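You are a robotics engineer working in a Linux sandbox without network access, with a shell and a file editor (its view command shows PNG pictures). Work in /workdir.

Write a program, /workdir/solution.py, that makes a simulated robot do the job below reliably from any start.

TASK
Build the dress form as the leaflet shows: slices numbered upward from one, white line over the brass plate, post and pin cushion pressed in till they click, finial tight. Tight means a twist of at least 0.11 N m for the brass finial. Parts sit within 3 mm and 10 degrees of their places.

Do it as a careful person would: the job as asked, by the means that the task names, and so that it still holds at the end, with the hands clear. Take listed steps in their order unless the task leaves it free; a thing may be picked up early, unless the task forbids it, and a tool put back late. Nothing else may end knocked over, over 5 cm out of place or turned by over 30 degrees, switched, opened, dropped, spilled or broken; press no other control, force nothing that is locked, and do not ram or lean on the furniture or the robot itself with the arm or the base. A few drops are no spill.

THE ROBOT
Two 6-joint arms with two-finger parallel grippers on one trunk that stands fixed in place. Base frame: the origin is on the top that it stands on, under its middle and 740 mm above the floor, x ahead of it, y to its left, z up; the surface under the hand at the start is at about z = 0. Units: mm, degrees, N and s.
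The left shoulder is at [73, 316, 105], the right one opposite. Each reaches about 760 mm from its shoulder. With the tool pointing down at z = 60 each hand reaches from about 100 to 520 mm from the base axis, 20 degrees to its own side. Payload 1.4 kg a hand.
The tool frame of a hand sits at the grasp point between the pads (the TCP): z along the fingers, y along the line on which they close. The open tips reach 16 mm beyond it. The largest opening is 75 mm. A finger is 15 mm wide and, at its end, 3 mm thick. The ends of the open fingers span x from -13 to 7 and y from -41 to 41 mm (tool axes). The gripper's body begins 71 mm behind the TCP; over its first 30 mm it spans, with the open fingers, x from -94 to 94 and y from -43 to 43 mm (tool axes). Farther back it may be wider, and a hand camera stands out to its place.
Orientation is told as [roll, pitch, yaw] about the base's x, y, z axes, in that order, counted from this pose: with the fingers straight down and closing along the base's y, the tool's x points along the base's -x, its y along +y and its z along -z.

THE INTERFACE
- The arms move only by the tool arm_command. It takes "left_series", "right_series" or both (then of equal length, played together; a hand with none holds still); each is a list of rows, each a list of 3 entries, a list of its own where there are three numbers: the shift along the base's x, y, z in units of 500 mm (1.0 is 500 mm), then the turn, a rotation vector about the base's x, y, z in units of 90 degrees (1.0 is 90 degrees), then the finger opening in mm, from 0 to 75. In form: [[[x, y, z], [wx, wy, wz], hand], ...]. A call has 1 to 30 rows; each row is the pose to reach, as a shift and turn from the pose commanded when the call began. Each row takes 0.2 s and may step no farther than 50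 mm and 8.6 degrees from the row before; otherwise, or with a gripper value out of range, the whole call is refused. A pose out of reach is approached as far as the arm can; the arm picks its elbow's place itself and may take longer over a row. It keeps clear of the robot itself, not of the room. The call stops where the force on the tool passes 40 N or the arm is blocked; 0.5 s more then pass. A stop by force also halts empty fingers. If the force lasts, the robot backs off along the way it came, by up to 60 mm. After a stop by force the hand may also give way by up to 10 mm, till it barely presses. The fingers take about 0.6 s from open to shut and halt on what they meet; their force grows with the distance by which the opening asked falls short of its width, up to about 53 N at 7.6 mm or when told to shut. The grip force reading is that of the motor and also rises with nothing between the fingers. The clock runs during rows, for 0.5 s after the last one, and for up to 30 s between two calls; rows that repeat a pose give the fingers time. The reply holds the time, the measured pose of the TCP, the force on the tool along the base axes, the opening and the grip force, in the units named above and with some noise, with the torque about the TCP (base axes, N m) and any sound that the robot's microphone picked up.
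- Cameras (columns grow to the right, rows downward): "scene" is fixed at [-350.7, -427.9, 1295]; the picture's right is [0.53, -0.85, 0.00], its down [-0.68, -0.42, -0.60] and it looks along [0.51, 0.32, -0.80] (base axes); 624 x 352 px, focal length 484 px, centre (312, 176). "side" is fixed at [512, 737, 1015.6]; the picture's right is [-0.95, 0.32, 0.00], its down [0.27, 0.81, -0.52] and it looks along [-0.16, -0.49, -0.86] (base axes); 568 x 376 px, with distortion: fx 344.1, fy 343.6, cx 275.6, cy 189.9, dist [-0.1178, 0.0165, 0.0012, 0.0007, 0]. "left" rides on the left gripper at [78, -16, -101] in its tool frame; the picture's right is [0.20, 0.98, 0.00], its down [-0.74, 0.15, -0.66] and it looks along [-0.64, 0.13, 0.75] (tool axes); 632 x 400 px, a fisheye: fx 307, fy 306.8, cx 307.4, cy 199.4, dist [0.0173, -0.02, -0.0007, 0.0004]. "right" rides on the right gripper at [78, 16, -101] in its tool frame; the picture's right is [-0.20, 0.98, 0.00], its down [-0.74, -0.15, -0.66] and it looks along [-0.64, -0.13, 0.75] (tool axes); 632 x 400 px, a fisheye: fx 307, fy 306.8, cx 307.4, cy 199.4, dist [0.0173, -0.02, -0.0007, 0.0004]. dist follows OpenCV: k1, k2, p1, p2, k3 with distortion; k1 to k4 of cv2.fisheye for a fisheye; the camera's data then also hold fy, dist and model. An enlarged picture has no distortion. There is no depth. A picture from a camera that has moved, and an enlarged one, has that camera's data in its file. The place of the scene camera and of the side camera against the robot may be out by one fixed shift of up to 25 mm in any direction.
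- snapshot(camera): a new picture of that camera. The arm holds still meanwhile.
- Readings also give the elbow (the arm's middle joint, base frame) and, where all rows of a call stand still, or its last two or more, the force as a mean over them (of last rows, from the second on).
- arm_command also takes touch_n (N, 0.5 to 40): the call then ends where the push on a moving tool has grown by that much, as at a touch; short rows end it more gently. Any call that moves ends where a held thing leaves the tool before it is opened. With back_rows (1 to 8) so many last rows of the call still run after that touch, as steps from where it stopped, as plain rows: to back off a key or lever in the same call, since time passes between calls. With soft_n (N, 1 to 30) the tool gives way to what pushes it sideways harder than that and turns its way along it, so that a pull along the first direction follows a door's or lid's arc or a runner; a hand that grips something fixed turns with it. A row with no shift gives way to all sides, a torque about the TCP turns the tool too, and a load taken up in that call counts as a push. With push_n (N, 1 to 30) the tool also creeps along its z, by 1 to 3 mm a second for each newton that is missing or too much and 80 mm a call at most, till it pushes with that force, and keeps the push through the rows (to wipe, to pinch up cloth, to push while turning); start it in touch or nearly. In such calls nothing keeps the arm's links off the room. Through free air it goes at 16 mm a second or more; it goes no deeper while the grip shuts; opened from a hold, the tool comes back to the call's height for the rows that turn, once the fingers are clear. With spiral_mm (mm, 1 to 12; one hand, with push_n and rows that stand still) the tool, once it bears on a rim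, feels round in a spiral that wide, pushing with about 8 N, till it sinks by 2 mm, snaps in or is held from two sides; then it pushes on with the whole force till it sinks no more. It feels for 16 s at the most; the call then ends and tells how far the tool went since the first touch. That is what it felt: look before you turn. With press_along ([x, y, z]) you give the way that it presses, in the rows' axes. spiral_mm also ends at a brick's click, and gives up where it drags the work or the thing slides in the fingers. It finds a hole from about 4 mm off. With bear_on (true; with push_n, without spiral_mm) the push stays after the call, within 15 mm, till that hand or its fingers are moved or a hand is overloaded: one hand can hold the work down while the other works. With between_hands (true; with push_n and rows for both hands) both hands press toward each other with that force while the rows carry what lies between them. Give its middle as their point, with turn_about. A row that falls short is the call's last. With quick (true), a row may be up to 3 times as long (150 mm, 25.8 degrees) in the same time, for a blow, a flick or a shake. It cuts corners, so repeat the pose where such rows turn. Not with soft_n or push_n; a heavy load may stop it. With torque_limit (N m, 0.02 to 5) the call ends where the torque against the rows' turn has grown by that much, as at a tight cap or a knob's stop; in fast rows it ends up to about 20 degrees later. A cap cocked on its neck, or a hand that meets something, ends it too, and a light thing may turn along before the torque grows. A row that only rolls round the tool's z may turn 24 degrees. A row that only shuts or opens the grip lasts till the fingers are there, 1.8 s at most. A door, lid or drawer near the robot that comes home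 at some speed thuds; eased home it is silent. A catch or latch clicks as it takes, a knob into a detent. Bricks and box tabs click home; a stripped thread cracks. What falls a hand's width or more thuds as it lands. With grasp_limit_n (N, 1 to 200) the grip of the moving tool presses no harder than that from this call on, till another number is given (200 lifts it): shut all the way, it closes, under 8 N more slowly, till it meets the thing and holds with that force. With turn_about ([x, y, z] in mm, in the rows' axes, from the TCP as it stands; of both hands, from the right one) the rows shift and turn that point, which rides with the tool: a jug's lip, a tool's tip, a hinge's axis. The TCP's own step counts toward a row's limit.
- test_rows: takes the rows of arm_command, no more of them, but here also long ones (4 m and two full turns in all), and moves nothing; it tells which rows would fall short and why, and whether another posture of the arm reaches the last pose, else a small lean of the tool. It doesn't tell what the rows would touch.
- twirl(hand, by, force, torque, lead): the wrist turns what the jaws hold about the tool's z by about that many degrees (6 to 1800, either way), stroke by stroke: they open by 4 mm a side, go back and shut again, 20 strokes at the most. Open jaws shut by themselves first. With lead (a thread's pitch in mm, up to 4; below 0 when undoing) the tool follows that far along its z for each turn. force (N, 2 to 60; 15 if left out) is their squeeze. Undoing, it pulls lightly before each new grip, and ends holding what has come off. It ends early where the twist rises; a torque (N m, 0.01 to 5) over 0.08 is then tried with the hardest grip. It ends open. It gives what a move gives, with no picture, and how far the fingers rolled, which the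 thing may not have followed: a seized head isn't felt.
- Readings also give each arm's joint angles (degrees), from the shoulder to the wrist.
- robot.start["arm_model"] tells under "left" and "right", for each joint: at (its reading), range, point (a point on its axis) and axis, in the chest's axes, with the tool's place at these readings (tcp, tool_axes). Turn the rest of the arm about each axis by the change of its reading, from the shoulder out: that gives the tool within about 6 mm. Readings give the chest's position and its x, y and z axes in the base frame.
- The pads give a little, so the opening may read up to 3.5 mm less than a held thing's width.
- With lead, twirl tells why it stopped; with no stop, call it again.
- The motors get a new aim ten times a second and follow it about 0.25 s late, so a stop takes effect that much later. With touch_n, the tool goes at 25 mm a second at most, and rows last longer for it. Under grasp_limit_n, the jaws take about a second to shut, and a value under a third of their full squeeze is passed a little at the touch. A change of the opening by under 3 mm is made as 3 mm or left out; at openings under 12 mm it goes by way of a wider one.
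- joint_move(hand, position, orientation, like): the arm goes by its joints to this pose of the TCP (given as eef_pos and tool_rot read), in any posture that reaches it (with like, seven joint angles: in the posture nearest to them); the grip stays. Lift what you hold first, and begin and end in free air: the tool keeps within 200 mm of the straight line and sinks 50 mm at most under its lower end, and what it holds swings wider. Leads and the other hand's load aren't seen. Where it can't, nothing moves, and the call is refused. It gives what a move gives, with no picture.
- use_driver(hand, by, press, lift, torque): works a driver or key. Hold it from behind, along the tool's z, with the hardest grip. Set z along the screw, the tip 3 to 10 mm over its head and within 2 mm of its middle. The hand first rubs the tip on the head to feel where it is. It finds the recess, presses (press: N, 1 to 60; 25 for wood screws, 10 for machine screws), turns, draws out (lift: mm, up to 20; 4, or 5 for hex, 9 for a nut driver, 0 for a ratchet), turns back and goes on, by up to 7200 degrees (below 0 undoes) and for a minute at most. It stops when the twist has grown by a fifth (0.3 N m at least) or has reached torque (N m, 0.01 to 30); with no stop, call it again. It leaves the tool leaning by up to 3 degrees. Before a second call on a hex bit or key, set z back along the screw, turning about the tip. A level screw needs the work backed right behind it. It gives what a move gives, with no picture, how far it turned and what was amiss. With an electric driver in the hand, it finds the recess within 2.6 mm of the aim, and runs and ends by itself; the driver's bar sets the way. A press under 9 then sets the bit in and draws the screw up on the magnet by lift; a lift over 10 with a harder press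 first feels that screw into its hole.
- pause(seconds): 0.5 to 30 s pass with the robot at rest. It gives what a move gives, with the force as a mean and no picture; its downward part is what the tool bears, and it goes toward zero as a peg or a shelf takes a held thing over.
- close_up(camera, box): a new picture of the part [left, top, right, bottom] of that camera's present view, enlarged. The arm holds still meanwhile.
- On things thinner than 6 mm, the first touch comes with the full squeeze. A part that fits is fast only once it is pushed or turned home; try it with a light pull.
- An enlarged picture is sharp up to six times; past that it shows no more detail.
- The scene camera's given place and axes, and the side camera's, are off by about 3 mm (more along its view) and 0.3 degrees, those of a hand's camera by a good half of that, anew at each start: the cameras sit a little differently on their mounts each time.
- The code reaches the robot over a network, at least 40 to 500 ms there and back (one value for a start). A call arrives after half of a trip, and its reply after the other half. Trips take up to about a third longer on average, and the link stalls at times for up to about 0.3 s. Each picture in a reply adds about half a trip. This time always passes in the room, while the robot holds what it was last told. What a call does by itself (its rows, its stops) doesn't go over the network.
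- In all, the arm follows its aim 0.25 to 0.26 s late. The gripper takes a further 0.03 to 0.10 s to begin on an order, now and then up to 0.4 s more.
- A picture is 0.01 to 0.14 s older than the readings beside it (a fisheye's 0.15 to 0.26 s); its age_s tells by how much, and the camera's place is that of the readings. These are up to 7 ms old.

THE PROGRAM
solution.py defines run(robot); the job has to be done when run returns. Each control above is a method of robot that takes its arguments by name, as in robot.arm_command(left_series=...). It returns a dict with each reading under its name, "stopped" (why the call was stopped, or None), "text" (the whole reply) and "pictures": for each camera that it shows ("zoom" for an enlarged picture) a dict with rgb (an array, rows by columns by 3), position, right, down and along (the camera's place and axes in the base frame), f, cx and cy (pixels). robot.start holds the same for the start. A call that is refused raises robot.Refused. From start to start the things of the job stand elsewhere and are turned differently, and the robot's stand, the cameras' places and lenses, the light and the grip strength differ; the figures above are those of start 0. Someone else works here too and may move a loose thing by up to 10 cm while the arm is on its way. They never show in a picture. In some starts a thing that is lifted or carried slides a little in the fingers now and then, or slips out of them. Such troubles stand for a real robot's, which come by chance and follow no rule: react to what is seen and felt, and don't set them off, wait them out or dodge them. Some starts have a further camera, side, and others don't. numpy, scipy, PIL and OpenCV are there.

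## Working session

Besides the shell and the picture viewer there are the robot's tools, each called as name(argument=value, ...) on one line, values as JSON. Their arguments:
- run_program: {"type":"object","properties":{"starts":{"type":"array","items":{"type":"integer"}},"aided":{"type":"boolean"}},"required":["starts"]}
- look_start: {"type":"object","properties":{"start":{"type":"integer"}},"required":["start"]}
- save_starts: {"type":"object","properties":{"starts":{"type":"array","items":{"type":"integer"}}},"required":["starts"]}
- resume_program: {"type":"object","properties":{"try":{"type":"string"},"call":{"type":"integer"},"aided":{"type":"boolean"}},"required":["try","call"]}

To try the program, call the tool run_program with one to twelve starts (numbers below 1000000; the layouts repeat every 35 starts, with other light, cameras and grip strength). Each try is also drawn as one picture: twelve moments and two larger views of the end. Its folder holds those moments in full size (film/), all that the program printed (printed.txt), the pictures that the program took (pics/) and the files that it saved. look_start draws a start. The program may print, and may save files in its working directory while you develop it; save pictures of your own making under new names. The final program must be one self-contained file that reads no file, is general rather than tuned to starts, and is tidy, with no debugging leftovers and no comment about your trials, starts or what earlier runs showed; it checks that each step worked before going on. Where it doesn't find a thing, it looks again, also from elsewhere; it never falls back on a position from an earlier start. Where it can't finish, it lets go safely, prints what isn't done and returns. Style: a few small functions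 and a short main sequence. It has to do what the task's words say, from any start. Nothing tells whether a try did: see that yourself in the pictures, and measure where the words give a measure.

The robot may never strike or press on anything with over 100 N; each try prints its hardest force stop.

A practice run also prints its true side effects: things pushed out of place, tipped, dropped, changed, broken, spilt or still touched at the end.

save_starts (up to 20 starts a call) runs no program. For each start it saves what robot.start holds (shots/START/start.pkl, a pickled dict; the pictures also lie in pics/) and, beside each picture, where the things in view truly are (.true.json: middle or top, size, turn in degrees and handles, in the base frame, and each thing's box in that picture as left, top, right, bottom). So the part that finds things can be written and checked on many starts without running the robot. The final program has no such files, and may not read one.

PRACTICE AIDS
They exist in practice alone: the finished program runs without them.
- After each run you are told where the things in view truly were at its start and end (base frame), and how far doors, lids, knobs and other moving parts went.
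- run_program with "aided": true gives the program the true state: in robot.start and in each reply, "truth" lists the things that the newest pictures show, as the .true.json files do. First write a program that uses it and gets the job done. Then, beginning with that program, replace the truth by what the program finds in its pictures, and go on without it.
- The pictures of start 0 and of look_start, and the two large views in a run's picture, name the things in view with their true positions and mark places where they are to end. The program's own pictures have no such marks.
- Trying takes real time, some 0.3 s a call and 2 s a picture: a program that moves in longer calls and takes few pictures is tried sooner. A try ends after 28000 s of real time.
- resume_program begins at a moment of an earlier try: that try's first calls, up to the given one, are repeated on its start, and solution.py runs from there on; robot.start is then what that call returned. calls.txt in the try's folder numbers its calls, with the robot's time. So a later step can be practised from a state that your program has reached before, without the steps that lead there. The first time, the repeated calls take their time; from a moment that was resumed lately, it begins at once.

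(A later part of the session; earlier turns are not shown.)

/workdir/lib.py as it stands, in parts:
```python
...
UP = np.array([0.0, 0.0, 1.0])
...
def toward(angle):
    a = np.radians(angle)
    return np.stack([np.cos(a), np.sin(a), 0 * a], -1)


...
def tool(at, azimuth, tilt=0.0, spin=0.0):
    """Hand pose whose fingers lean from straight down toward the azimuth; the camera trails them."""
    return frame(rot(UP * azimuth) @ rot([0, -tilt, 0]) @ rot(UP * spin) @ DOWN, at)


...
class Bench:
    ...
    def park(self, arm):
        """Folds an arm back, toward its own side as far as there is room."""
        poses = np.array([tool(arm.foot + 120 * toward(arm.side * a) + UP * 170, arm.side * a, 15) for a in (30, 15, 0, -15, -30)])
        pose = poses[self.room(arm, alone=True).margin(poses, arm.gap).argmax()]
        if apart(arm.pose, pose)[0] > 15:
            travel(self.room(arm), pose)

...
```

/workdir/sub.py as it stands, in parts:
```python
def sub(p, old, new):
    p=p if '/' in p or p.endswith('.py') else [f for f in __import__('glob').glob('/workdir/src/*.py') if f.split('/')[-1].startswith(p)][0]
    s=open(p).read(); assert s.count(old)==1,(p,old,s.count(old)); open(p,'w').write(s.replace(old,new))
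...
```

```bash
cd /workdir && cat src/j_job.py src/k_main.py
```

```text
# ---------------------------------------------------------------- the job

def builder_of(bench):
    return bench.nearest(bench.base.pose[:3, 3])


def watch(bench, arm, point):
    """Brings the other arm's camera to where it sees a point from beside the working hand."""
    def dislike(sights, distances):
        return distances / 120 + 2 * (1 - np.abs(sights @ arm.pose[:3, 1])) + 3 * np.abs(sights[:, 2] - 0.35)

    viewpoint(bench, bench.other(arm), around(point, 20), dislike)


def measure_pair(bench, arm, target, point):
    """Measures the load and what it goes on, near a point, in the same pictures."""
    part, hand = arm.load, arm.pose
    own = arm.close_up(hand[:3, 3] if part is bench.post else point, 50)
    check_held(arm, own)

    def aim(pictures, pose, spread):
        load = [apply(hand @ arm.held, part.solid)]
        return Guess(target, pose, [picture.without(load, 2) for picture in pictures], (*spread, 0.1, 0.1, 0.3), frame(at=point))

    pictures, found = [own], locate(aim([own], bench.base.pose @ target.seat, (4, 4, 1.5)))
    side = bench.other(arm).close_up(point + 12 * UP, 55)
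    seen = locate(Guess(part, hand @ arm.held, [side.without(arm.hulls, 3)], (4, 4, 4, 0.3, 0.3, 0.3)), step=1.5)
    trace("side", side.without(arm.hulls, 3), part=part.name, pose=seen.pose, score=seen.score, was=hand @ arm.held)
    if seen.score > 0.38:
        side.pose = shifted(side.pose, (hand @ arm.held - seen.pose)[:3, 3])
        pictures.append(side.without(arm.hulls, 2))
        found = locate(aim(pictures, found.pose, (3, 3, 3)))
    guesses = [held_guess(arm, pictures), aim(pictures, found.pose, (4, 4, 1.5 * len(pictures)))]
    (pose, found), met = fit_together(guesses, [guess.pose for guess in guesses], [0.01, 3][:len(pictures)], 2.5 + 2 * (part is bench.post))
    trace("align", pictures[0], part=part.name, pose=pose, score=share(met[0]), was=hand @ arm.held, target=(target.name, found, share(met[1])), **({"side": pictures[1]} if len(pictures) > 1 else {}))
    if min(map(share, met)) < 0.3:
        raise Failed(f"the {part.name} and the {target.name} are not seen as they should be")
    arm.held = inv(hand) @ pose
    bench.set_base(flat((found @ inv(target.seat))[:3, 3], heading(found[:3, 0])))


def align(bench, arm, target, place):
    """Holds the load at a place in the base's frame, as the cameras see it against the target."""
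    for _ in range(5):
        was = bench.base.pose
        arm.settle(was @ place @ inv(arm.held), within=0.6)
        measure_pair(bench, arm, target, (was @ place)[:3, 3] - 10 * UP)
        error = inv(bench.base.pose @ place) @ arm.pose @ arm.held
        trace("error", arm, error=error[:3, 3], turn=rotvec(error))
        if norm(error[:3, 3] * [1, 1, 0.5]) < 1.5 and norm(rotvec(error)) < 1.5 and apart(was, bench.base.pose)[0] < 1:
            return
    if norm(error[:2, 3]) > 2.5 or norm(rotvec(error)) > 2.5:
        raise Failed(f"the {arm.load.name} cannot be held steady over its place")


def sink(arm, start, depth, steer=False):
    """Lowers the hand in small steps till it is so deep under a pose or gets no further. Tells if it got there."""
    lead = 0.0
    while (left := arm.pose[2, 3] - start[2, 3] + depth) > 1 and lead < 12:
        was, by = arm.pose, min(3.5, left + 0.5)
        stopped = arm.line(shifted(arm.goal, 0.7 * steer * (start - was)[:3, 3] * [1, 1, 0] - by * UP))
        lead = 12 if stopped else max(0.0, lead + by + (arm.pose - was)[2, 3])
        trace("sink", arm, depth=(start - arm.pose)[2, 3], lead=lead, off=(arm.pose - start)[:2, 3], turn=rotvec(arm.pose @ inv(start)))
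    return lead < 12


def wiggle(arm, axis):
    """Circles and twists the hand a little about an upright axis, with the push that is on it."""
    hand = arm.goal
    arm.follow([shifted(turned(hand, UP * 2.5 * np.sin(np.radians(a / 2)), axis), 3 * toward(a)) for a in range(0, 720, 45)] + [hand])
    trace("wiggle", arm)


def ease(arm, by):
    """Takes the push off the hand after it has been sunk onto something."""
    arm.line(shifted(arm.goal, by * UP))
    arm.reckon()


def depth_of(arm, entry):
    return (entry - arm.pose)[2, 3]


def lift_off(arm, entry, why):
    """Draws the load straight up from what it was to go on, and gives up this attempt."""
    arm.line(shifted(arm.goal, UP * (entry - arm.goal)[2, 3] + 18 * UP), step=5, rest=1)
    raise Failed(f"the {arm.load.name} {why}")


def press_home(arm):
    """Presses down ever harder till it clicks."""
    arm.aim = origin = arm.joints
    for force in range(6, 37, 5):
        if arm.clicked or arm.press(origin, force):
            break
        trace("press", arm, force=force)
    arm.press(arm.joints, 1)
    arm.reckon()
    return arm.clicked


def look_at_base(bench, arm):
    base, hiding = bench.base, [part.points for part in bench.parts if part.mounted]
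    picture = arm.close_up(base.pose[:3, 3], 65).without(hiding)
    fit = locate(Guess(base, base.pose, [picture], (6, 6, 1.5, 0.2, 0.2, 3)))
    trace("base", picture, part="base", pose=fit.pose, score=fit.score, was=base.pose)
    if fit.score < 0.4:
        base.lose(base.middle)
        raise Failed("the base is not where it was")
    bench.set_base(fit.pose)


def check_base(bench):
    """Measures where the base stands, from the side of its brass plate; seeks it if it is not there."""
    with contextlib.suppress(Failed):
        if bench.base.pose is not None:
            pose = bench.base.pose
            arm, wished = free_arm(bench, pose[:3, 3]), unit(UP - pose[:3, 0])
            viewpoint(bench, arm, around(pose[:3, 3], 40), lambda sights, distances: distances / 200 + 2 * norm(sights - wished))
            look_at_base(bench, arm)
    seek(bench, bench.base)
    bench.set_base(bench.base.pose)


def turn_base(bench):
    """Turns the base so that the arm can hold slices by their narrow way at the top of the post."""
    arm, base = builder_of(bench), bench.base
    by = wrap(heading(base.pose[:3, 3] - arm.foot) - heading(base.pose[:3, 1]), 180)
    if abs(by) < 20:
        return
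    by -= 8 * np.sign(by)
    choices = np.array([pinch(UP * base.waist, azimuth, tilt, base.depth) for azimuth in range(0, 360, 90) for tilt in (0, 10, 20)])
    room = bench.room(arm, base, alone=True)
    sweep = np.array([turned(base.pose, UP * angle, base.pose[:3, 3]) @ choices for angle in np.linspace(0, by, 8)])
    cost = np.where(room.margin(np.concatenate([sweep, hover(sweep)]), 50) > 0, 0, np.inf).max(0) + strain(arm, sweep.reshape(-1, 4, 4)).reshape(8, -1).max(0)
    grasp = choices[cost.argmin()]
    arm.grip(50)
    bench.move(arm, hover(base.pose @ grasp))
    look_at_base(bench, arm)
    arm.settle(hover(base.pose @ grasp, 25))
    arm.line(base.pose @ grasp, step=6, rest=1)
    arm.grip(0, 40)
    hand = arm.pose
    arm.play(arm.joints_for(np.array([turned(hand, UP * angle, base.pose[:3, 3]) for angle in np.linspace(0, by, 20)])), rest=1)
    moved = arm.pose @ inv(hand) @ base.pose
    bench.set_base(flat([*moved[:2, 3], base.pose[2, 3]], heading(moved[:3, 0])))
    arm.grip(50)
    arm.line(hover(arm.pose), rest=1)
    look_at_base(bench, arm)


def places_for(part, height):
    """A part's poses over its seat that are all the same to it, in the base's frame."""
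    turns = [0] if part.number else range(0, 360, 90 if part.name == "post" else 15)
    return np.array([frame(at=UP * (height - part.seat[2, 3])) @ part.seat @ flat((0, 0, 0), turn) for turn in turns])


def entry_height(bench, part):
    """Height of a part's bottom, in the base's frame, as it comes to what it goes on."""
    return {bench.cushion: 11.5, bench.post: SOCKET}.get(part, POST)


def placing_costs(bench, room, part, choices):
    """For each grasp and each of the part's equal places: how awkward it is to bring the part there."""
    places = bench.base.pose @ places_for(part, entry_height(bench, part))
    hands = places[None] @ choices[:, None]
    costs = sum(strain(room.arm, shifted(hands, UP * up).reshape(-1, 4, 4)) for up in (18, -12)).reshape(hands.shape[:2])
    costs += np.abs(wrap(heading(-hands[..., :3, 0]) - heading(places[0, :3, 3] - room.arm.foot))) / 90
    for i in range(len(choices)):
        for k in np.argsort(costs[i])[:4]:
            if costs[i, k] < 9 and room.margin([shifted(hands[i, k], UP * up) for up in (18, 4 if by_hole(part, choices[i]) else -8)], opening(part, choices[i])).min() >= 4:
                costs[i, np.arange(len(places)) != k] = np.inf
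                break
        else:
            costs[i] = np.inf
    return costs


def fetch(bench, part):
    """Gets a part into the building arm's hand, held so that it can be mounted."""
    arm = builder_of(bench)
    seek(bench, part)
    if part is bench.post:
        examine_post(bench)
    for _ in range(4):
        choices, room = grasps(part), bench.room(arm, part, alone=True)
        costs = placing_costs(bench, room, part, choices).min(1) + preference(part, choices, 10 if part is bench.cushion else 40)
        choices, costs = choices[np.isfinite(costs)], costs[np.isfinite(costs)]
        if not len(choices):
            raise Failed(f"the {part.name} cannot be brought to its place")
        total = costs + grasp_costs(room, part, part.pose @ choices, choices) + worn(part, choices)
        if total.min() < costs.min() + 6 + len(part.tried):
            trace("fetch", arm, part=part.name, cost=(total.min(), costs.min()), tilt=lean(choices[total.argmin()] @ np.diag([1, -1, -1, 1])))
            take(bench, arm, part, choices[total.argmin()])
            return arm
        restage(bench, part, arm, choices[np.argsort(costs)[:1]])
    raise Failed(f"the {part.name} cannot be grasped the right way")


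def summit(bench):
    """What shows of the post's upper end, as a thing to aim at."""
    post, last = bench.post, [part for part in bench.parts if part.mounted][-1]
    top = 0 if last is post else last.seat[2, 3] + last.height
    shape = [post.shape[post.shape[:, 2] > top]]
    if top > POST - 25:
        shape.append(last.shape + np.pad(last.seat[:3, 3], (0, 10)))
    return Thing("post", np.concatenate(shape), post.solid, seat=post.seat)


def bring(bench, part, above=5.0):
    """Fetches a part and holds it right over what it goes on. Returns the arm and its pose as the part enters."""
    arm, entry = fetch(bench, part), entry_height(bench, part)
    costs = placing_costs(bench, bench.room(arm, part, alone=True), part, inv(arm.held)[None])[0]
    if not np.isfinite(costs).any():
        raise Failed(f"the {part.name} sits badly in the fingers")
    place = places_for(part, entry + above)[costs.argmin()]
    bench.move(arm, shifted(bench.base.pose @ place @ inv(arm.held), UP * 14))
    watch(bench, arm, apply(bench.base.pose, place[:3, 3]))
    align(bench, arm, summit(bench) if entry == POST else bench.base, place)
    arm.sounds = ""
    return arm, shifted(bench.base.pose @ place @ inv(arm.held), -UP * above)


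def mount_cushion(bench, cushion):
    arm, entry = bring(bench, cushion)
    sink(arm, entry, 0, steer=True)
    sink(arm, entry, 11.5)
    if not press_home(arm):
        lift_off(arm, entry, "does not click")
    release(arm)


def backed(hand, by):
    return shifted(hand, -by * hand[..., :3, 2])


def mount_post(bench, post):
    """Stands the post in its socket, and then takes it by its top to press it home."""
    arm = builder_of(bench)
    if post.pose is None or lean(post.pose) > 20:
        arm, entry = bring(bench, post, 9)
        sink(arm, entry, 0, steer=True)
        if not sink(arm, entry, SOCKET - 3) and depth_of(arm, entry) < 12:
            wiggle(arm, bench.base.middle)
            ease(arm, 6)
            sink(arm, entry, SOCKET - 3)
        if depth_of(arm, entry) < 12:
            lift_off(arm, entry, "does not enter its socket")
        release(arm)
    post.pose = bench.base.pose @ frame(at=UP * 4)
    choices = np.array([pinch(UP * (POST - below), azimuth, tilt, 9) for azimuth in range(0, 360, 90) for tilt in (10, 15, 20, 25) for below in (55, 65)])
    hands, radial = post.pose @ choices, heading(post.pose[:3, 3] - arm.foot)
    cost = strain(arm, hands) + strain(arm, backed(hands, 30)) + np.abs(choices[:, 2, 2] + 1) * 10 + np.abs(wrap(heading(-hands[:, :3, 0]) - radial)) / 30
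    before = shifted(hands[cost.argmin()], -55 * toward(heading(-hands[cost.argmin(), :3, 0])) - 20 * UP)
    arm.grip(40)
    bench.move(arm, before)
    arm.settle(before, within=1.5)
    picture = arm.close_up(apply(post.pose, UP * 170), 45)
    fit = locate(Guess(post, post.pose, [picture], (4, 4, 0.3, 0.3, 0.3, 0.5), post.pose @ frame(at=UP * 200)))
    trace("top", picture, part="post", pose=fit.pose, score=fit.score, was=post.pose)
    if fit.score < 0.35:
        post.lose(post.middle)
        raise Failed("the post does not stand in its socket")
    arm.line(fit.pose @ choices[cost.argmin()], step=6, rest=1)
    arm.settle(fit.pose @ choices[cost.argmin()])
    clicked = arm.grip(0) > 5 and press_home(arm)
    arm.grip(40)
    arm.line(before, rest=1)
    if not clicked:
        raise Failed("the post does not click")


def thread(bench, part):
    """Puts a part over the post's tip, guides it down as far as the hand can, and lets it slide home."""
    arm, entry = bring(bench, part)
    if by_hole(part, inv(arm.held)):
        if not sink(arm, entry, 7.5, steer=True):
            lift_off(arm, entry, "does not go over the tip")
    else:
        room = bench.room(arm, *(other for other in bench.parts if other is not bench.post))
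        depths = np.arange(1, POST - part.seat[2, 3], 3.0)
        clear = room.margin(shifted(entry, -UP * depths[:, None]), opening(part, inv(arm.held))) >= 4
        depth = depths[np.logical_and.accumulate(clear)].max(initial=8)
        passed = sink(arm, entry, min(depth, 10), steer=True) and sink(arm, entry, min(depth, 22))
        if not passed:
            wiggle(arm, bench.base.middle)
            ease(arm, 6)
            if not sink(arm, entry, min(depth, 22)):
                lift_off(arm, entry, "does not go over the post")
        stopped = arm.line(shifted(arm.goal, UP * (depth_of(arm, entry) - depth)), step=5, touch_n=5)
        trace("down", arm, depth=depth_of(arm, entry), want=depth, off=(arm.pose - entry)[:2, 3], stopped=str(stopped))
    release(arm)
    part.pose = bench.base.pose @ part.seat


def on_post(bench, part, height):
    """Looks from the side for a part on the post, at about a height over the base. Returns its pose or None."""
    pose = bench.base.pose @ places_for(part, height)[0]
    arm, point = bench.other(builder_of(bench)), apply(pose, UP * part.height)
    viewpoint(bench, arm, around(point, 25), lambda sights, distances: distances / 250 + 2 * np.abs(sights[:, 2] - 0.65))
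    post = apply(bench.base.pose, box((-5, 5), (-5, 5), (height + part.height, POST)).reshape(-1, 3))
    picture = arm.close_up(point, part.radius + 18).without([post, *bench.other(arm).hulls], 0.5)
    guess = Guess(part, pose, [picture], (2.5, 2.5, 3, 1, 1, 2 if part.number else 0.1))
    if height == part.seat[2, 3]:
        fit = locate(guess)
    else:
        fit = locate_widely(guess, itertools.product((0, 12, -12), (0, 12, -12), (0,)), (3, 3, 5, 6, 6, 6))
    value = merit(bench, part, fit, [picture])
    trace("seat", picture, part=part.name, pose=fit.pose, score=fit.score, was=pose, merit=value)
    return fit.pose if max(value, fit.score - 0.1) > 0.4 else None


def shake_down(bench, part):
    """Pinches a part that has caught on the post's tip, and wiggles it."""
    arm = free_arm(bench, part.middle)
    hand = pinch(part.middle, heading(part.middle - arm.foot), 45, 6)
    arm.grip(75)
    bench.move(arm, backed(hand, 45))
    arm.line(hand, step=6, rest=1)
    arm.grip(0, 6)
    wiggle(arm, part.middle)
    arm.grip(75)
    arm.line(backed(hand, 45), rest=1)


def settled(bench, part):
    """Tells if a part sits in its place on the post; one that has caught on the tip is shaken down first."""
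    for _ in range(3):
        if on_post(bench, part, part.seat[2, 3]) is not None:
            return True
        part.pose = on_post(bench, part, SHOULDER_AT)
        if part.pose is None:
            break
        shake_down(bench, part)
    part.lose(*part.hints, bench.base.middle)
    return False


def mount_on_post(bench, part):
    """Threads a part on the post, unless it has got there already after it left the hand."""
    if not (part.pose is None and part.tried and settled(bench, part)):
        thread(bench, part)
        if not settled(bench, part):
            raise Failed(f"the {part.name} is not in its place")


def finial_gap(bench, arm):
    """Measures the finial on the tip. Returns its height over the neck ring."""
    finial, ring = bench.finial, bench.parts[-2]
    picture = arm.close_up(finial.middle - 6 * UP, 40)
    fit = locate(Guess(finial, flat(finial.pose[:3, 3]), [picture], (2, 2, 2, 0.3, 0.3, 0.1)))
    trace("finial", picture, part="finial", pose=fit.pose, score=fit.score, was=flat(finial.pose[:3, 3]))
    if fit.score < 0.4:
        finial.lose(finial.middle)
        raise Failed("the finial is not on the tip")
    finial.pose = fit.pose
    below = locate(Guess(ring, flat([*fit.pose[:2, 3], ring.pose[2, 3]]), [picture.without([finial.points], 0.5)], (0.5, 0.5, 2, 0.3, 0.3, 0.1)))
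    return (fit.pose - below.pose)[2, 3] - ring.height


def swing_range(bench, arm, hand):
    """The angles between which the hand can swing about the post's axis."""
    angles, room = np.arange(-52, 53, 4.0), bench.room(arm, *bench.parts[-3:], bench.post)
    poses = np.array([turned(hand, UP * angle, bench.finial.middle) for angle in angles])
    free = (room.margin(poses, 36) >= 8) & (strain(arm, poses) + strain(arm, shifted(poses, -10 * UP)) < 2)
    stretches, _ = ndimage.label(free)
    angles = angles[stretches == stretches[len(angles) // 2]]
    if not free[len(free) // 2] or np.ptp(angles) < 30:
        raise Failed("no room to turn the finial")
    return angles.min(), angles.max()


def swing(arm, hand, axis, end, **options):
    """Swings the hand about an upright axis to an angle from a pose."""
    start = wrap(heading(arm.pose[:3, 1]) - heading(hand[:3, 1]))
    angles = np.linspace(start, end, int(abs(end - start) / 6) + 2)[1:]
    arm.reckon()
    return arm.follow([turned(hand, UP * angle, axis) for angle in angles], rest=2, **options)


def stroke(arm, hand, axis, start, end, torque):
    """Turns the finial by one stroke. Tells if that was ended by the torque."""
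    swing(arm, hand, axis, start)
    arm.settle(turned(hand, UP * start, axis), 1.2, 3)
    arm.grip(0, 40)
    T0 = arm.value("wrist_torque")
    stopped = swing(arm, shifted(hand, -0.5 * UP), axis, end, torque_limit=torque)
    trace("swing", arm, a=wrap(heading(arm.pose[:3, 1]) - heading(hand[:3, 1])), T0=100 * T0, T=100 * arm.value("wrist_torque"), stopped=str(stopped))
    arm.grip(36)
    return "torque" in str(stopped)


def mount_finial(bench, finial):
    """Sets the finial on the tip and screws it down till two strokes in a row end at the torque."""
    if finial.pose is None or finial.pose[2, 3] < POST / 2:
        arm, entry = bring(bench, finial)
        sink(arm, entry, 0, steer=True)
        if not sink(arm, entry, 9):
            ease(arm, 8)
        if depth_of(arm, entry) < 3:
            lift_off(arm, entry, "does not go over the tip")
        release(arm)
    arm, stops = free_arm(bench, finial.middle), 0

    def hand():
        return pinch(apply(finial.pose, UP * 9), heading(finial.middle - arm.foot), 65, 6)

    arm.grip(36)
    bench.move(arm, backed(hand(), 45))
    finial_gap(bench, arm)
    low, high = swing_range(bench, arm, hand())
    arm.line(hand(), step=8, rest=1)
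    try:
        for _ in range(int(4000 / (high - low))):
            gap = finial_gap(bench, arm)
            trace("gap", round(gap, 1))
            if stops >= 2 and gap < 4.5:
                return
            if stops >= 2:
                stroke(arm, hand(), finial.middle, low, high, 0.35)
                stops = 0
            else:
                stops = (stops + 1) * stroke(arm, hand(), finial.middle, high, low, 0.18)
        raise Failed("the finial does not get tight")
    finally:
        arm.reckon()
        arm.line(backed(arm.pose, 45), rest=1)


# ---------------------------------------------------------------- the main sequence

def mount(bench, part):
    steps = {bench.cushion: mount_cushion, bench.post: mount_post, bench.finial: mount_finial}
    steps.get(part, mount_on_post)(bench, part)
    part.mounted, part.pose = True, bench.base.pose @ part.seat


def locate_all(bench):
    """Takes a closer look for whatever the survey did not show."""
    for thing in (bench.base, *bench.parts):
        seek(bench, thing)
    examine_post(bench)


def free_hands(bench):
    """Puts back what the hands hold, or notes where it has left them."""
    for arm in bench.arms:
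        arm.reckon()
        if arm.load and arm.empty:
            arm.load.lose(arm.pose[:3, 3], arm.load.middle)
            arm.load = None
            arm.line(hover(arm.pose, 30), rest=1)
        elif arm.load:
            put(bench, arm, arm.load.pose)


def persist(bench, step, *args, attempts=7):
    """Does a step; where it goes wrong, frees the hands, looks at the base and tries again."""
    for attempt in range(attempts):
        try:
            if attempt:
                free_hands(bench)
            if attempt and step is not survey:
                check_base(bench)
            return step(bench, *args)
        except (Failed, bench.arms[0].robot.Refused) as failure:
            print("Trying again:", failure)
            trace("FAILED", failure)
    raise Missing(f"it went wrong {attempts} times")


def leave(bench):
    """Takes both hands, empty, away from the work."""
    with contextlib.suppress(Failed):
        free_hands(bench)
    for arm in bench.arms:
        with contextlib.suppress(Failed):
            bench.park(arm)


def run(robot):
    bench = Bench(robot)
    try:
        persist(bench, survey)
        persist(bench, locate_all)
        persist(bench, turn_base)
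        for part in bench.parts:
            persist(bench, mount, part)
        print("The dress form is built.")
    except Missing as reason:
        print(f"Giving up, as {reason}. Not mounted:", ", ".join(part.name for part in bench.parts if not part.mounted))
    leave(bench)
```

```bash
cd /workdir && cat mockall.py && cat dev/trace.py dev/full.py dev/guard.py && cat devlib.py && cat sub.py build.py && cat t_map.py
```

```text
import sys,os,time,pickle,traceback
from mock import *
import devlib
def world(k,g,bench):
    b,_=devlib.mapped(k); F=pickle.load(open(f'/workdir/data/found{k}.pkl','rb'))
    for a,c in zip(bench.arms,b.arms): a.errors,a.stand=c.errors,c.stand
    bench.centre,bench.wood,bench.sheet=b.centre,b.wood,b.sheet; bench.floor,bench.fixed=g['Ground'](b.floor.heights),g['Ground'](b.fixed.heights)
    for p in bench.parts+[bench.base]: p.pose=F[p.name]
    if bench.post.pose[1,2]>0: bench.post.pose=turned(bench.post.pose,UP*180,bench.post.middle)
def setup(k):
    os.makedirs(f'/tmp/mock{k}',exist_ok=True); os.chdir(f'/tmp/mock{k}')
    r=Mock(pickle.load(open(f'/workdir/shots/{k}/start.pkl','rb')))
    g={'__name__':'lib'}; exec(compile(open('/workdir/lib.py').read(),'/workdir/lib.py','exec'),g); fake(g,r)
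    out=open('trace.txt','w'); notes=[]
    def trace(tag,what,**m):
        if tag in('restage','fetch','FAILED'): notes.append((tag,what,m)); print(tag,getattr(what,'name',what),m,file=out,flush=True)
        if tag=='FAILED': print(traceback.format_exc(),file=out,flush=True)
    g['trace']=trace; g['merit']=lambda *a:1.0; g['print']=lambda *a:notes.append(('print',' '.join(map(str,a)),0))
    st=g['stroke']; g['stroke']=lambda *a:(st(*a),True)[1]; fg=g['finial_gap']; g['finial_gap']=lambda *a:(fg(*a),2)[1]
    g['survey']=lambda bench:world(k,g,bench)
    return r,g,notes
if __name__=='__main__':
    for k in map(int,sys.argv[1:]):
        t=time.time(); r,g,notes=setup(k)
        try: g['run'](r)
        except Exception: traceback.print_exc(limit=-3)
        print(k,'calls',r.calls,f't{time.time()-t:.0f}','restaged:',[m['part'].replace('slice ','s') for tag,_,m in notes if tag=='restage'],
              'costly:',[(m['part'],round(m['cost'][0],1)) for tag,_,m in notes if tag=='fetch' and m['cost'][0]>7],sorted({w[:70] for tag,w,_ in notes if tag=='print'}),flush=True)
LOG = []
OUT = open("trace.txt", "w")


def trace(tag, what, **more):
    import pickle
    np.set_printoptions(suppress=True, precision=1, linewidth=250)
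    if isinstance(what, Picture):
        strip = lambda p: {**p.__dict__, "_free": None, "_smoothed": {}, "mask": np.packbits(p.free), "rgb": cv2.imencode(".jpg", p.rgb, [1, 97, cv2.IMWRITE_JPEG_SAMPLING_FACTOR, cv2.IMWRITE_JPEG_SAMPLING_FACTOR_444])[1]}
        if "side" in more:
            more["side"] = strip(more["side"])
        with open("log.pkl", "ab") as f:
            pickle.dump((tag, strip(what), more), f)
        line = f"#{len(LOG)} {tag} {more.get('part')} score {more.get('score', 0):.2f}"
        LOG.append(tag)
        if "pose" in more:
            line += f" at {more['pose'][:3, 3]} lean {lean(more['pose']):.0f}"
        if "was" in more:
            line += f" moved {(more['pose'] - more['was'])[:3, 3]} {rotvec(more['pose'] @ inv(more['was']))}"
        if "target" in more:
            line += f" | {more['target'][0]} {more['target'][1][:3, 3]} {more['target'][2]:.2f}"
    elif isinstance(what, Arm):
        line = f"{tag} {what.name} t={what.reply.get('t')} {what.pose[:3, 3]} F{what.value('wrist_force')} gap {what.value('finger_gap')} " + " ".join(
            f"{k}={np.round(v, 1) if not isinstance(v, str) else v}" for k, v in more.items())
    else:
        line = f"{tag} {what} {more}"
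    print(line, file=OUT, flush=True)




class Counted:
    def __init__(self, robot, first=0):
        self._robot, self.calls, self.last = robot, first, robot.start
        self.start, self.Refused = robot.start, robot.Refused

    def __getattr__(self, name):
        def call(**k):
            reply = getattr(self._robot, name)(**k)
            self.calls += 1
            self.last = reply if "left_eef_pos" in reply else self.last
            heard = [l for l in reply.get("text", "").splitlines() if l.startswith("heard")]
            if heard or reply.get("stopped"):
                print(f"!! call {self.calls} t={reply.get('t')} {heard} {reply.get('stopped')}", file=OUT, flush=True)
            return reply
        return call


def plain(o):
    if isinstance(o, Picture):
        return ("Picture", {**o.__dict__, "_free": None, "_smoothed": {}})
    if isinstance(o, Ground):
        return ("Ground", o.heights.astype(np.float16))
    return ("raw", o)


def unplain(o):
    if o[0] == "Picture":
        p = Picture.__new__(Picture)
        p.__dict__.update(o[1])
        return p
    return Ground(o[1]) if o[0] == "Ground" else o[1]


def checkpoint(bench, name):
    import pickle, time
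    robot = bench.arms[0].robot
    robot.pause(seconds=0.5)
    state = dict(calls=robot.calls, t=robot.last.get("t"), start=(robot.start["arm_model"], {k: v for k, v in robot.start.items() if k not in ("pictures", "truth")}, {n: robot.start["pictures"][n] for n in ("left", "right")}), key=list(robot.last["left_eef_pos"]) + list(robot.last["right_eef_pos"]), name=name,
                 arms=[{k: plain(v) for k, v in a.__dict__.items() if k not in ("robot", "reply", "load", "fisheye")} for a in bench.arms],
                 loads=[a.load and a.load.name for a in bench.arms],
                 bench={k: plain(v) for k, v in bench.__dict__.items() if isinstance(v, (Ground, float, int, np.ndarray))},
                 parts=[{k: v for k, v in p.__dict__.items() if k not in ("shape", "solid", "seat", "waist", "depth", "discs")} for p in bench.parts + [bench.base]])
    import gzip
    pickle.dump(state, gzip.open(f"ckpt_{robot.calls}_{state['t']}.pkz", "wb", 1))
    print(f"== checkpoint call {robot.calls} t={state['t']} cpu={time.process_time():.0f} before {name}", file=OUT, flush=True)


def restored(robot):
    import pickle, glob, gzip
    now = robot.start
    for f in sorted(glob.glob("/workdir/runs/*/ckpt_*.pkz"), reverse=True):
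        if abs(float(f[:-4].split("_")[-1]) - now["t"]) > 0.3:
            continue
        state = pickle.load(gzip.open(f, "rb"))
        if abs(state["t"] - now["t"]) < 0.3 and np.abs(np.subtract(state["key"], list(now["left_eef_pos"]) + list(now["right_eef_pos"]))).max() < 1:
            break
    else:
        assert now["t"] < 5, "no checkpoint here"
        return None
    import os
    calls = [int(l.split()[0]) for l in open(os.path.dirname(f) + "/calls.txt") if "pause" in l and abs(float(l.split()[1]) - state["t"]) < 0.3]
    robot = Counted(robot, calls[0])
    robot.start = {**state["start"][1], "pictures": state["start"][2]}
    bench = Bench(robot)
    for arm, d, load in zip(bench.arms, state["arms"], state["loads"]):
        arm.__dict__.update({k: unplain(v) for k, v in d.items()})
        arm.reply, arm.load = now, next((p for p in bench.parts if p.name == load), None)
        if arm.aim.ndim == 2:
            arm.reckon()
    bench.__dict__.update({k: unplain(v) for k, v in state["bench"].items()})
    for p, d in zip(bench.parts + [bench.base], state["parts"]):
        p.__dict__.update(d)
    print("restored", f, state["name"], file=OUT, flush=True)
    return bench


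_persist = persist


def persist(bench, step, *args, **k):
    import time
    trace("==", step.__name__, part=args and args[0].name, cpu=round(time.process_time()))
    _persist(bench, step, *args, **k)
    checkpoint(bench, f"after {step.__name__} {args and args[0].name}")


def run(robot):
    bench = restored(robot) or Bench(Counted(robot))
    try:
        if bench.centre is None:
            persist(bench, survey)
            import pickle
            pickle.dump((bench.arms[0].robot.start, [{**p.__dict__, "_free": None, "_smoothed": {}} for p in bench.pictures]), open("survey2.pkl", "wb"))
        if not bench.cushion.mounted:
            if not getattr(bench, "located", 0):
                bench.located = 1
                persist(bench, locate_all)
            if STOP == "locate":
                return
            persist(bench, turn_base)
        for part in bench.parts:
            if not part.mounted:
                persist(bench, mount, part)
            if part.name == STOP:
                return
        print("The dress form is built.")
    except Missing as reason:
        print(f"Giving up, as {reason}. Not mounted:", ", ".join(part.name for part in bench.parts if not part.mounted))
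    leave(bench)
    trace("end", bench.arms[0], calls=bench.arms[0].robot.calls)


STOP = None


_run = run


def run(robot):
    import traceback
    try:
        _run(robot)
    except Exception as e:
        open("crash.txt", "w").write(traceback.format_exc())
        print("CRASH", repr(e)[:200])
import pickle, glob, os, numpy as np, cv2
import lib
from lib import *
from truth import truth
class R: pass
def mk(d):
    p=Picture.__new__(Picture); p.__dict__.update(d); p._smoothed={}; return p
def load(k, redo=False):
    cache=f'/workdir/data/cal{k}.pkl'
    f=sorted(glob.glob(f'/workdir/runs/*_start{k}/survey.pkl'))[0]
    start,ds=pickle.load(open(f,'rb'))
    r=R(); r.start=start
    arms=[Arm(r,'left'),Arm(r,'right')]
    if os.path.exists(cache) and not redo:
        errs,ds,points=pickle.load(open(cache,'rb'))
        for a,e in zip(arms,errs): a.errors=e
        pics=[mk(d) for d in ds]
    else:
        pics=[mk(d) for d in ds]
        points=calibrate(arms,pics)
        for p in pics: p._free=None
        pickle.dump(([a.errors for a in arms],[p.__dict__ for p in pics],points),open(cache,'wb'))
    return arms,pics,points
def save(name,rgb):
    cv2.imwrite(f'/workdir/v/{name}.png',np.ascontiguousarray(np.clip(rgb,0,255).astype(np.uint8)[...,::-1]))
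def mosaic(pics,xs,ys,z):
    P=np.stack([*np.meshgrid(xs,ys,indexing='ij'),np.full((len(xs),len(ys)),float(z))],-1)
    best=np.zeros(P.shape[:2]); img=np.zeros(P.shape,np.float32)
    for p in pics:
        px=p.project(P); d=P-p.eye
        res=p.focal[0]/norm(d)*np.abs(unit(d)[...,2])*p.shows(px)
        m=res>best; img[m]=p.colours(px)[m]; best=np.maximum(best,res)
    return img

class M:
    def __init__(s,shape,discs=()): s.shape,s.discs=shape,discs
def draw(model,pose,pic,size=None,crop=None):
    im=pic.rgb.copy(); k=1
    pts=in_sight(model.shape,apply(inv(pose),pic.eye),model.discs)[0]
    px=pic.project(apply(pose,pts))
    if crop:
        c=pic.project(apply(pose,model.shape[:,:3].mean(0))); h=max(12,crop*pic.focal[0]/norm(pose[:3,3]-pic.eye)); k=size/(2*h)
        A=np.array([[k,0,size/2-k*c[0]],[0,k,size/2-k*c[1]]]); im=cv2.warpAffine(im,A,(size,size),flags=cv2.INTER_CUBIC); px=px@A[:,:2].T+A[:,2]
    elif size:
        k=size/im.shape[1]; im=cv2.resize(im,None,fx=k,fy=k,interpolation=cv2.INTER_AREA); px=(px+.5)*k-.5
    for u,v in px: cv2.circle(im,(int(u*16),int(v*16)),16,(0,255,255),-1,cv2.LINE_AA,4)
    return im
def sheet(name,ims,C):
    ims=list(ims)
    while len(ims)%C: ims.append(0*ims[0])
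    save(name,np.vstack([np.hstack(ims[i:i+C]) for i in range(0,len(ims),C)]))
def text(im,s,row=0):
    cv2.putText(im,s,(3,13+14*row),0,.45,(255,255,0),1,cv2.LINE_AA); return im
np.set_printoptions(suppress=True,linewidth=220,precision=2)
def getlog(n,k='*'):
    f=open(glob.glob(f'/workdir/runs/{n:03d}_start{k}/log.pkl')[0],'rb'); out=[]
    def pic(d):
        p=mk(d)
        if p.rgb.ndim<3: p.rgb=cv2.imdecode(p.rgb,1)
        if 'mask' in d: p._free=np.unpackbits(d['mask'])[:p.rgb.shape[0]*p.rgb.shape[1]].reshape(p.rgb.shape[:2])>0
        return p
    while True:
        try: t,d,m=pickle.load(f)
        except EOFError: return out
        if 'side' in m: m['side']=pic(m['side'])
        out.append((t,pic(d),m))
KIT={p.name:p for p in kit()+[base_plate()]}
def overlay(pic,items,size=400):
    im=pic.rgb.copy(); im[~pic.free]=(im[~pic.free]*.6+[30,0,0]).astype(np.uint8)
    k=size/im.shape[1]; im=cv2.resize(im,(size,int(im.shape[0]*k)),interpolation=cv2.INTER_AREA)
    for (model,pose),c in zip(items,[(0,255,255),(255,255,0),(255,0,255)]*20):
        px=(pic.project(apply(pose,in_sight(model.shape,apply(inv(pose),pic.eye),model.discs)[0]))+.5)*k-.5
        for u,v in px: cv2.circle(im,(int(u*16),int(v*16)),12,c,-1,cv2.LINE_AA,4)
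    out=np.zeros((size,size,3),np.uint8); out[:len(im)]=im[:size]
    return out
def show(n,idx,k='*',size=400,C=4,name='a'):
    L=getlog(n,k); ims=[]
    for i in idx:
        t,p,m=L[i]; items=[(KIT[m['part']],m['pose'])] if 'pose' in m else []
        if 'target' in m: items.append((KIT[m['target'][0]],m['target'][1]))
        for q in [p]+([m['side']] if 'side' in m else []): ims.append(text(overlay(q,items,size),f"#{i} {t} {m.get('part')} {m.get('score',0):.2f}"))
    sheet(name,ims,C)
lib.trace=lambda *a,**k: print('  ',*a,k or '')
def bench_for(k):
    arms,pics,P=load(k)
    b=Bench(arms[0].robot); b.arms=arms
    return b,pics,P
def mapped(k,redo=False):
    b,pics,P=bench_for(k); f=f'/workdir/data/map{k}.pkl'
    if redo or not os.path.exists(f):
        map_table(b,pics,P); pickle.dump((b.arms[0].stand,b.centre,b.wood,b.floor.heights,b.fixed.heights,b.sheet),open(f,'wb'))
    else:
        L,b.centre,b.wood,fl,fx,b.sheet=pickle.load(open(f,'rb')); b.floor,b.fixed=Ground(fl),Ground(fx)
        for a in b.arms: a.stand=L
        for p in pics: p.pose=L@p.pose
    return b,pics
STARTS=(0,2,4,5,7,8,9,12,13,16,17,18)
def true_parts(k):
    """name -> (middle, truth entry) in the calibrated frame"""
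    s=pickle.load(open('/workdir/data/gauge.pkl','rb'))[k]; out={}
    for t in truth(k):
        c=np.array(t['centre'],float); w=(c[0]+1j*c[1])*s[0]+s[1]
        if 'slice' in t['name']:
            cands=[n for n in range(1,13) if ['blue','pink','yellow','green'][(n-1)%4] in t['name']]
            n='slice %d'%min(cands,key=lambda n: abs(np.ptp(KIT[f'slice {n}'].solid[:,1])-t['size'][0])+abs(np.ptp(KIT[f'slice {n}'].solid[:,0])-t['size'][1]))
        else: n=next((m for m in ('neck ring','collar','stem','neck','cushion','finial','post') if m in t['name']),t['name'])
        out[n]=(np.array([w.real,w.imag,c[2]]),dict(t,yaw=t['yaw']+np.degrees(np.angle(s[0]))))
    return out
def searched(k):
    b,pics=mapped(k); f=f'/tmp/search{k}.pkl'; c=b.centre
    if os.path.exists(f):
        L=pickle.load(open(f,'rb')); oh=lib.overhead; it=iter(L); lib.overhead=lambda *a:next(it); S=Search(b,pics,c,560,.34); lib.overhead=oh
    else:
        oh=lib.overhead; L=[]; lib.overhead=lambda *a:(L.append(oh(*a)),L[-1])[1]; S=Search(b,pics,c,560,.34); lib.overhead=oh; pickle.dump(L,open(f,'wb'))
    return b,pics,S
def sub(p, old, new):
    p=p if '/' in p or p.endswith('.py') else [f for f in __import__('glob').glob('/workdir/src/*.py') if f.split('/')[-1].startswith(p)][0]
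    s=open(p).read(); assert s.count(old)==1,(p,old,s.count(old)); open(p,'w').write(s.replace(old,new))
def cut(p, start, end, new):
    """replace from the start marker up to (not including) the end marker"""
    p=[f for f in __import__('glob').glob('/workdir/src/*.py') if f.split('/')[-1].startswith(p)][0]
    s=open(p).read(); assert s.count(start)==1,(p,start,s.count(start)); i=s.index(start); j=s.index(end,i+1) if end else len(s)
    open(p,'w').write(s[:i]+new+s[j:])
import sys, glob
src=''.join(open(f).read() for f in sorted(glob.glob('/workdir/src/*.py')))
open('/workdir/lib.py','w').write(src)
tail=''.join(open(f).read() for f in sys.argv[1:])
open('/workdir/solution.py','w').write(src+('\n\n'+tail if tail else ''))
print(len(src.splitlines()),'lines')
from devlib import *
import sys
lib.trace=lambda *a,**k:None
ims=[]
for k in map(int,sys.argv[1:]):
    b,pics=mapped(k); F=pickle.load(open(f'data/found{k}.pkl','rb'))
    for p in b.parts+[b.base]: p.pose=F[p.name]
    h=b.things().heights; f=b.footing().heights
    im=np.dstack([np.clip(h*4,0,255)*(h>0)*.7+60*(h>0),f*8+np.clip(h,0,255)*.3,f*8]).astype(np.uint8)
    im=np.ascontiguousarray(im[::-1,::-1])
    for p in b.parts:
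        r,c=Ground.cells(p.middle); u,v=1049-c,479-r
        cv2.putText(im,str(p.number or p.name[-4:]),(int(u)-8,int(v)+4),0,.4,(255,255,255),1,cv2.LINE_AA)
        if p.number or lean(p.pose)>45:
            d=p.pose[:3,0 if p.number else 2]*14; cv2.line(im,(int(u),int(v)),(int(u-d[1]),int(v-d[0])),(255,255,0),1)
    r,c=Ground.cells(b.centre); u=int(np.clip(1049-c,350,700)); ims.append(text(np.ascontiguousarray(im[40:440,u-350:u+350]),f'start {k}'))
sheet('a',ims,2)
```

```bash
cd /workdir; ls; df -h /workdir | tail -1
```

```text
__pycache__
ba.py
build.py
data
dev
devlib.py
fitm.py
kin.py
lib.py
meas.py
meas2.py
meas3.py
meas4.py
meas5.py
meas6.py
mock.py
mock2.py
mockall.py
mont.py
pics
runs
sfm.py
shots
solution.py
src
start0
sub.py
t1.py
t2.py
t3.py
t4.py
t5.py
t6.py
t7.py
t8.py
t9.py
t_b.py
t_cov.py
t_f.py
t_fin.py
t_g.py
t_in.py
t_lf.py
t_ls.py
t_ls2.py
t_ls3.py
t_ls4.py
t_m.py
t_m5.py
t_map.py
t_o.py
t_s.py
t_s2.py
t_survey.py
t_z.py
truth.py
v
/dev/vda        252G  3.8G   78G   5% /
```

```bash
cd /workdir && export OMP_NUM_THREADS=1 OPENBLAS_NUM_THREADS=1 && python3 - <<'E'
from sub import *
sub('g_bench','tool(arm.foot + 120 * toward(arm.side * a) + UP * 170, arm.side * a, 15)','tool(arm.foot + 150 * toward(arm.side * a) + UP * 190, arm.side * a, 25)')
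E
python3 build.py && cat mock.py && (timeout 560 python3 mockall.py 0 5 > /tmp/m1.txt 2>&1 & timeout 560 python3 mockall.py 7 9 > /tmp/m2.txt 2>&1; wait; cat /tmp/m1.txt /tmp/m2.txt)
```

```text
2332 lines
import pickle, copy, glob, numpy as np, lib
from lib import *
class Mock:
    """kinematic stand-in: tracks perfectly, blank pictures"""
    class Refused(Exception): pass
    def __init__(s,start,joints=None):
        s.start=start; s.r={k:v for k,v in start.items() if k!='pictures'}; s.calls=0; s.rows=0
        s.arms={n:Arm(s,n) for n in ('left','right')}; s.cam={n:start['pictures'][n] for n in s.arms}; s.pose={n:a.reading for n,a in s.arms.items()}
        s.width=None; s.cmd=dict(s.pose); s.rng=np.random.default_rng(0)
    def put(s,n,T,gap):
        a=s.arms[n]; u=solve_joints(T,a.foot); W=JOINT_LAG*1.1
        q=solve_joints(s.pose[n],a.foot); moved=np.abs(u-solve_joints(s.cmd[n],a.foot)).max()>1e-4; s.cmd[n]=T
        if moved: u=u+s.rng.normal(0,.07,6); q=np.clip(q,u-W,u+W)
        T=s.pose[n]=links(q,a.foot)[-1]
        s.r[n+'_eef_pos']=T[:3,3].tolist(); s.r[n+'_tool_rot']=Rotation.from_matrix(T[:3,:3]@DOWN).as_euler('xyz',degrees=True).tolist()
        s.r[n+'_joint angles']=[-a.side*q[0],q[1],0,q[2],q[3],90+a.side*q[4],a.side*q[5]]; s.r[n+'_finger_gap']=gap
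    def reply(s): return {**s.r,'stopped':None,'text':'','pictures':{}}
    def arm_command(s,**k):
        s.calls+=1
        for n in s.arms:
            rows=k.get(n+'_series')
            if rows is None: continue
            assert 1<=len(rows)<=30; s.rows+=len(rows)
            T0=s.cmd[n]; prev=T0
            for d,w,g in rows:
                T=frame(rot(np.array(w)*90)@T0[:3,:3],T0[:3,3]+np.array(d)*500)
                a,b=apart(T,prev); assert a<=50 and b<=8.6,(a,b); assert 0<=g<=75; prev=T
            s.put(n,T,g or (s.width(n) if s.width else 0))
        return s.reply()
    def pause(s,**k): return s.reply()
    def picture(s,n):
        a=s.arms[n]; C=s.pose[n]@a.given_mount
        return {**s.cam[n],'rgb':np.zeros_like(s.cam[n]['rgb']),'position':C[:3,3],'right':C[:3,0],'down':C[:3,1],'along':C[:3,2]}
    def snapshot(s,camera): return {'pictures':{camera:s.picture(camera)}}
    def close_up(s,camera,box): return {'pictures':{'zoom':s.picture(camera)}}
def fake(g,robot):
    g['fit_together']=lambda guesses,starts,play,reach:([x.pose for x in guesses],[np.full(50,.9)]*len(guesses))
    g['likely_poses']=lambda guess,step:[(1,guess,guess.pose)]
    take=g['take']; W={}
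    def take2(bench,arm,part,grasp):
        W[arm.name]=float(g['width'](part,grasp)); take(bench,arm,part,grasp)
    g['take']=take2; robot.width=lambda n:W.get(n,0)
    ph=g['press_home']; g['press_home']=lambda arm:(True)
if __name__=='__main__':
    import os
    os.makedirs('/tmp/mock',exist_ok=True); os.chdir('/tmp/mock')
    if os.path.exists('log.pkl'): os.remove('log.pkl')
    r=Mock(pickle.load(open('/workdir/shots/0/start.pkl','rb')))
    g={'__name__':'lib'}; exec(compile(open('/workdir/solution.py').read(),'solution.py','exec'),g); fake(g,r)
    g['restored']=lambda robot:None; g['checkpoint']=lambda *a:None
    g['run'](r); print('calls',r.calls)
0 calls 644 t195 restaged: ['stem', 's1', 's5', 's6', 's7', 's8', 's10', 's11', 's12', 'neck'] costly: [('slice 11', np.float64(7.4))] ['The dress form is built.']
5 calls 14 t41 restaged: [] costly: [] ['Giving up, as it went wrong 7 times. Not mounted: pin cushion, post, c', 'Trying again: no way to grasp the pin cushion']
7 calls 52 t56 restaged: [] costly: [] ['Giving up, as it went wrong 7 times. Not mounted: post, collar, stem, ', 'Trying again: no way to grasp the post']
```

```bash
cd /workdir; cat /tmp/m1.txt /tmp/m2.txt; ps aux | grep mockall | head; export OMP_NUM_THREADS=1 OPENBLAS_NUM_THREADS=1; python3 t_map.py 5 7 9 2 8 12
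```

```text
0 calls 644 t195 restaged: ['stem', 's1', 's5', 's6', 's7', 's8', 's10', 's11', 's12', 'neck'] costly: [('slice 11', np.float64(7.4))] ['The dress form is built.']
5 calls 14 t41 restaged: [] costly: [] ['Giving up, as it went wrong 7 times. Not mounted: pin cushion, post, c', 'Trying again: no way to grasp the pin cushion']
7 calls 52 t56 restaged: [] costly: [] ['Giving up, as it went wrong 7 times. Not mounted: post, collar, stem, ', 'Trying again: no way to grasp the post']
agent     7168  0.0  0.0   4320  2696 ?        S    17:30   0:00 grep mockall
```

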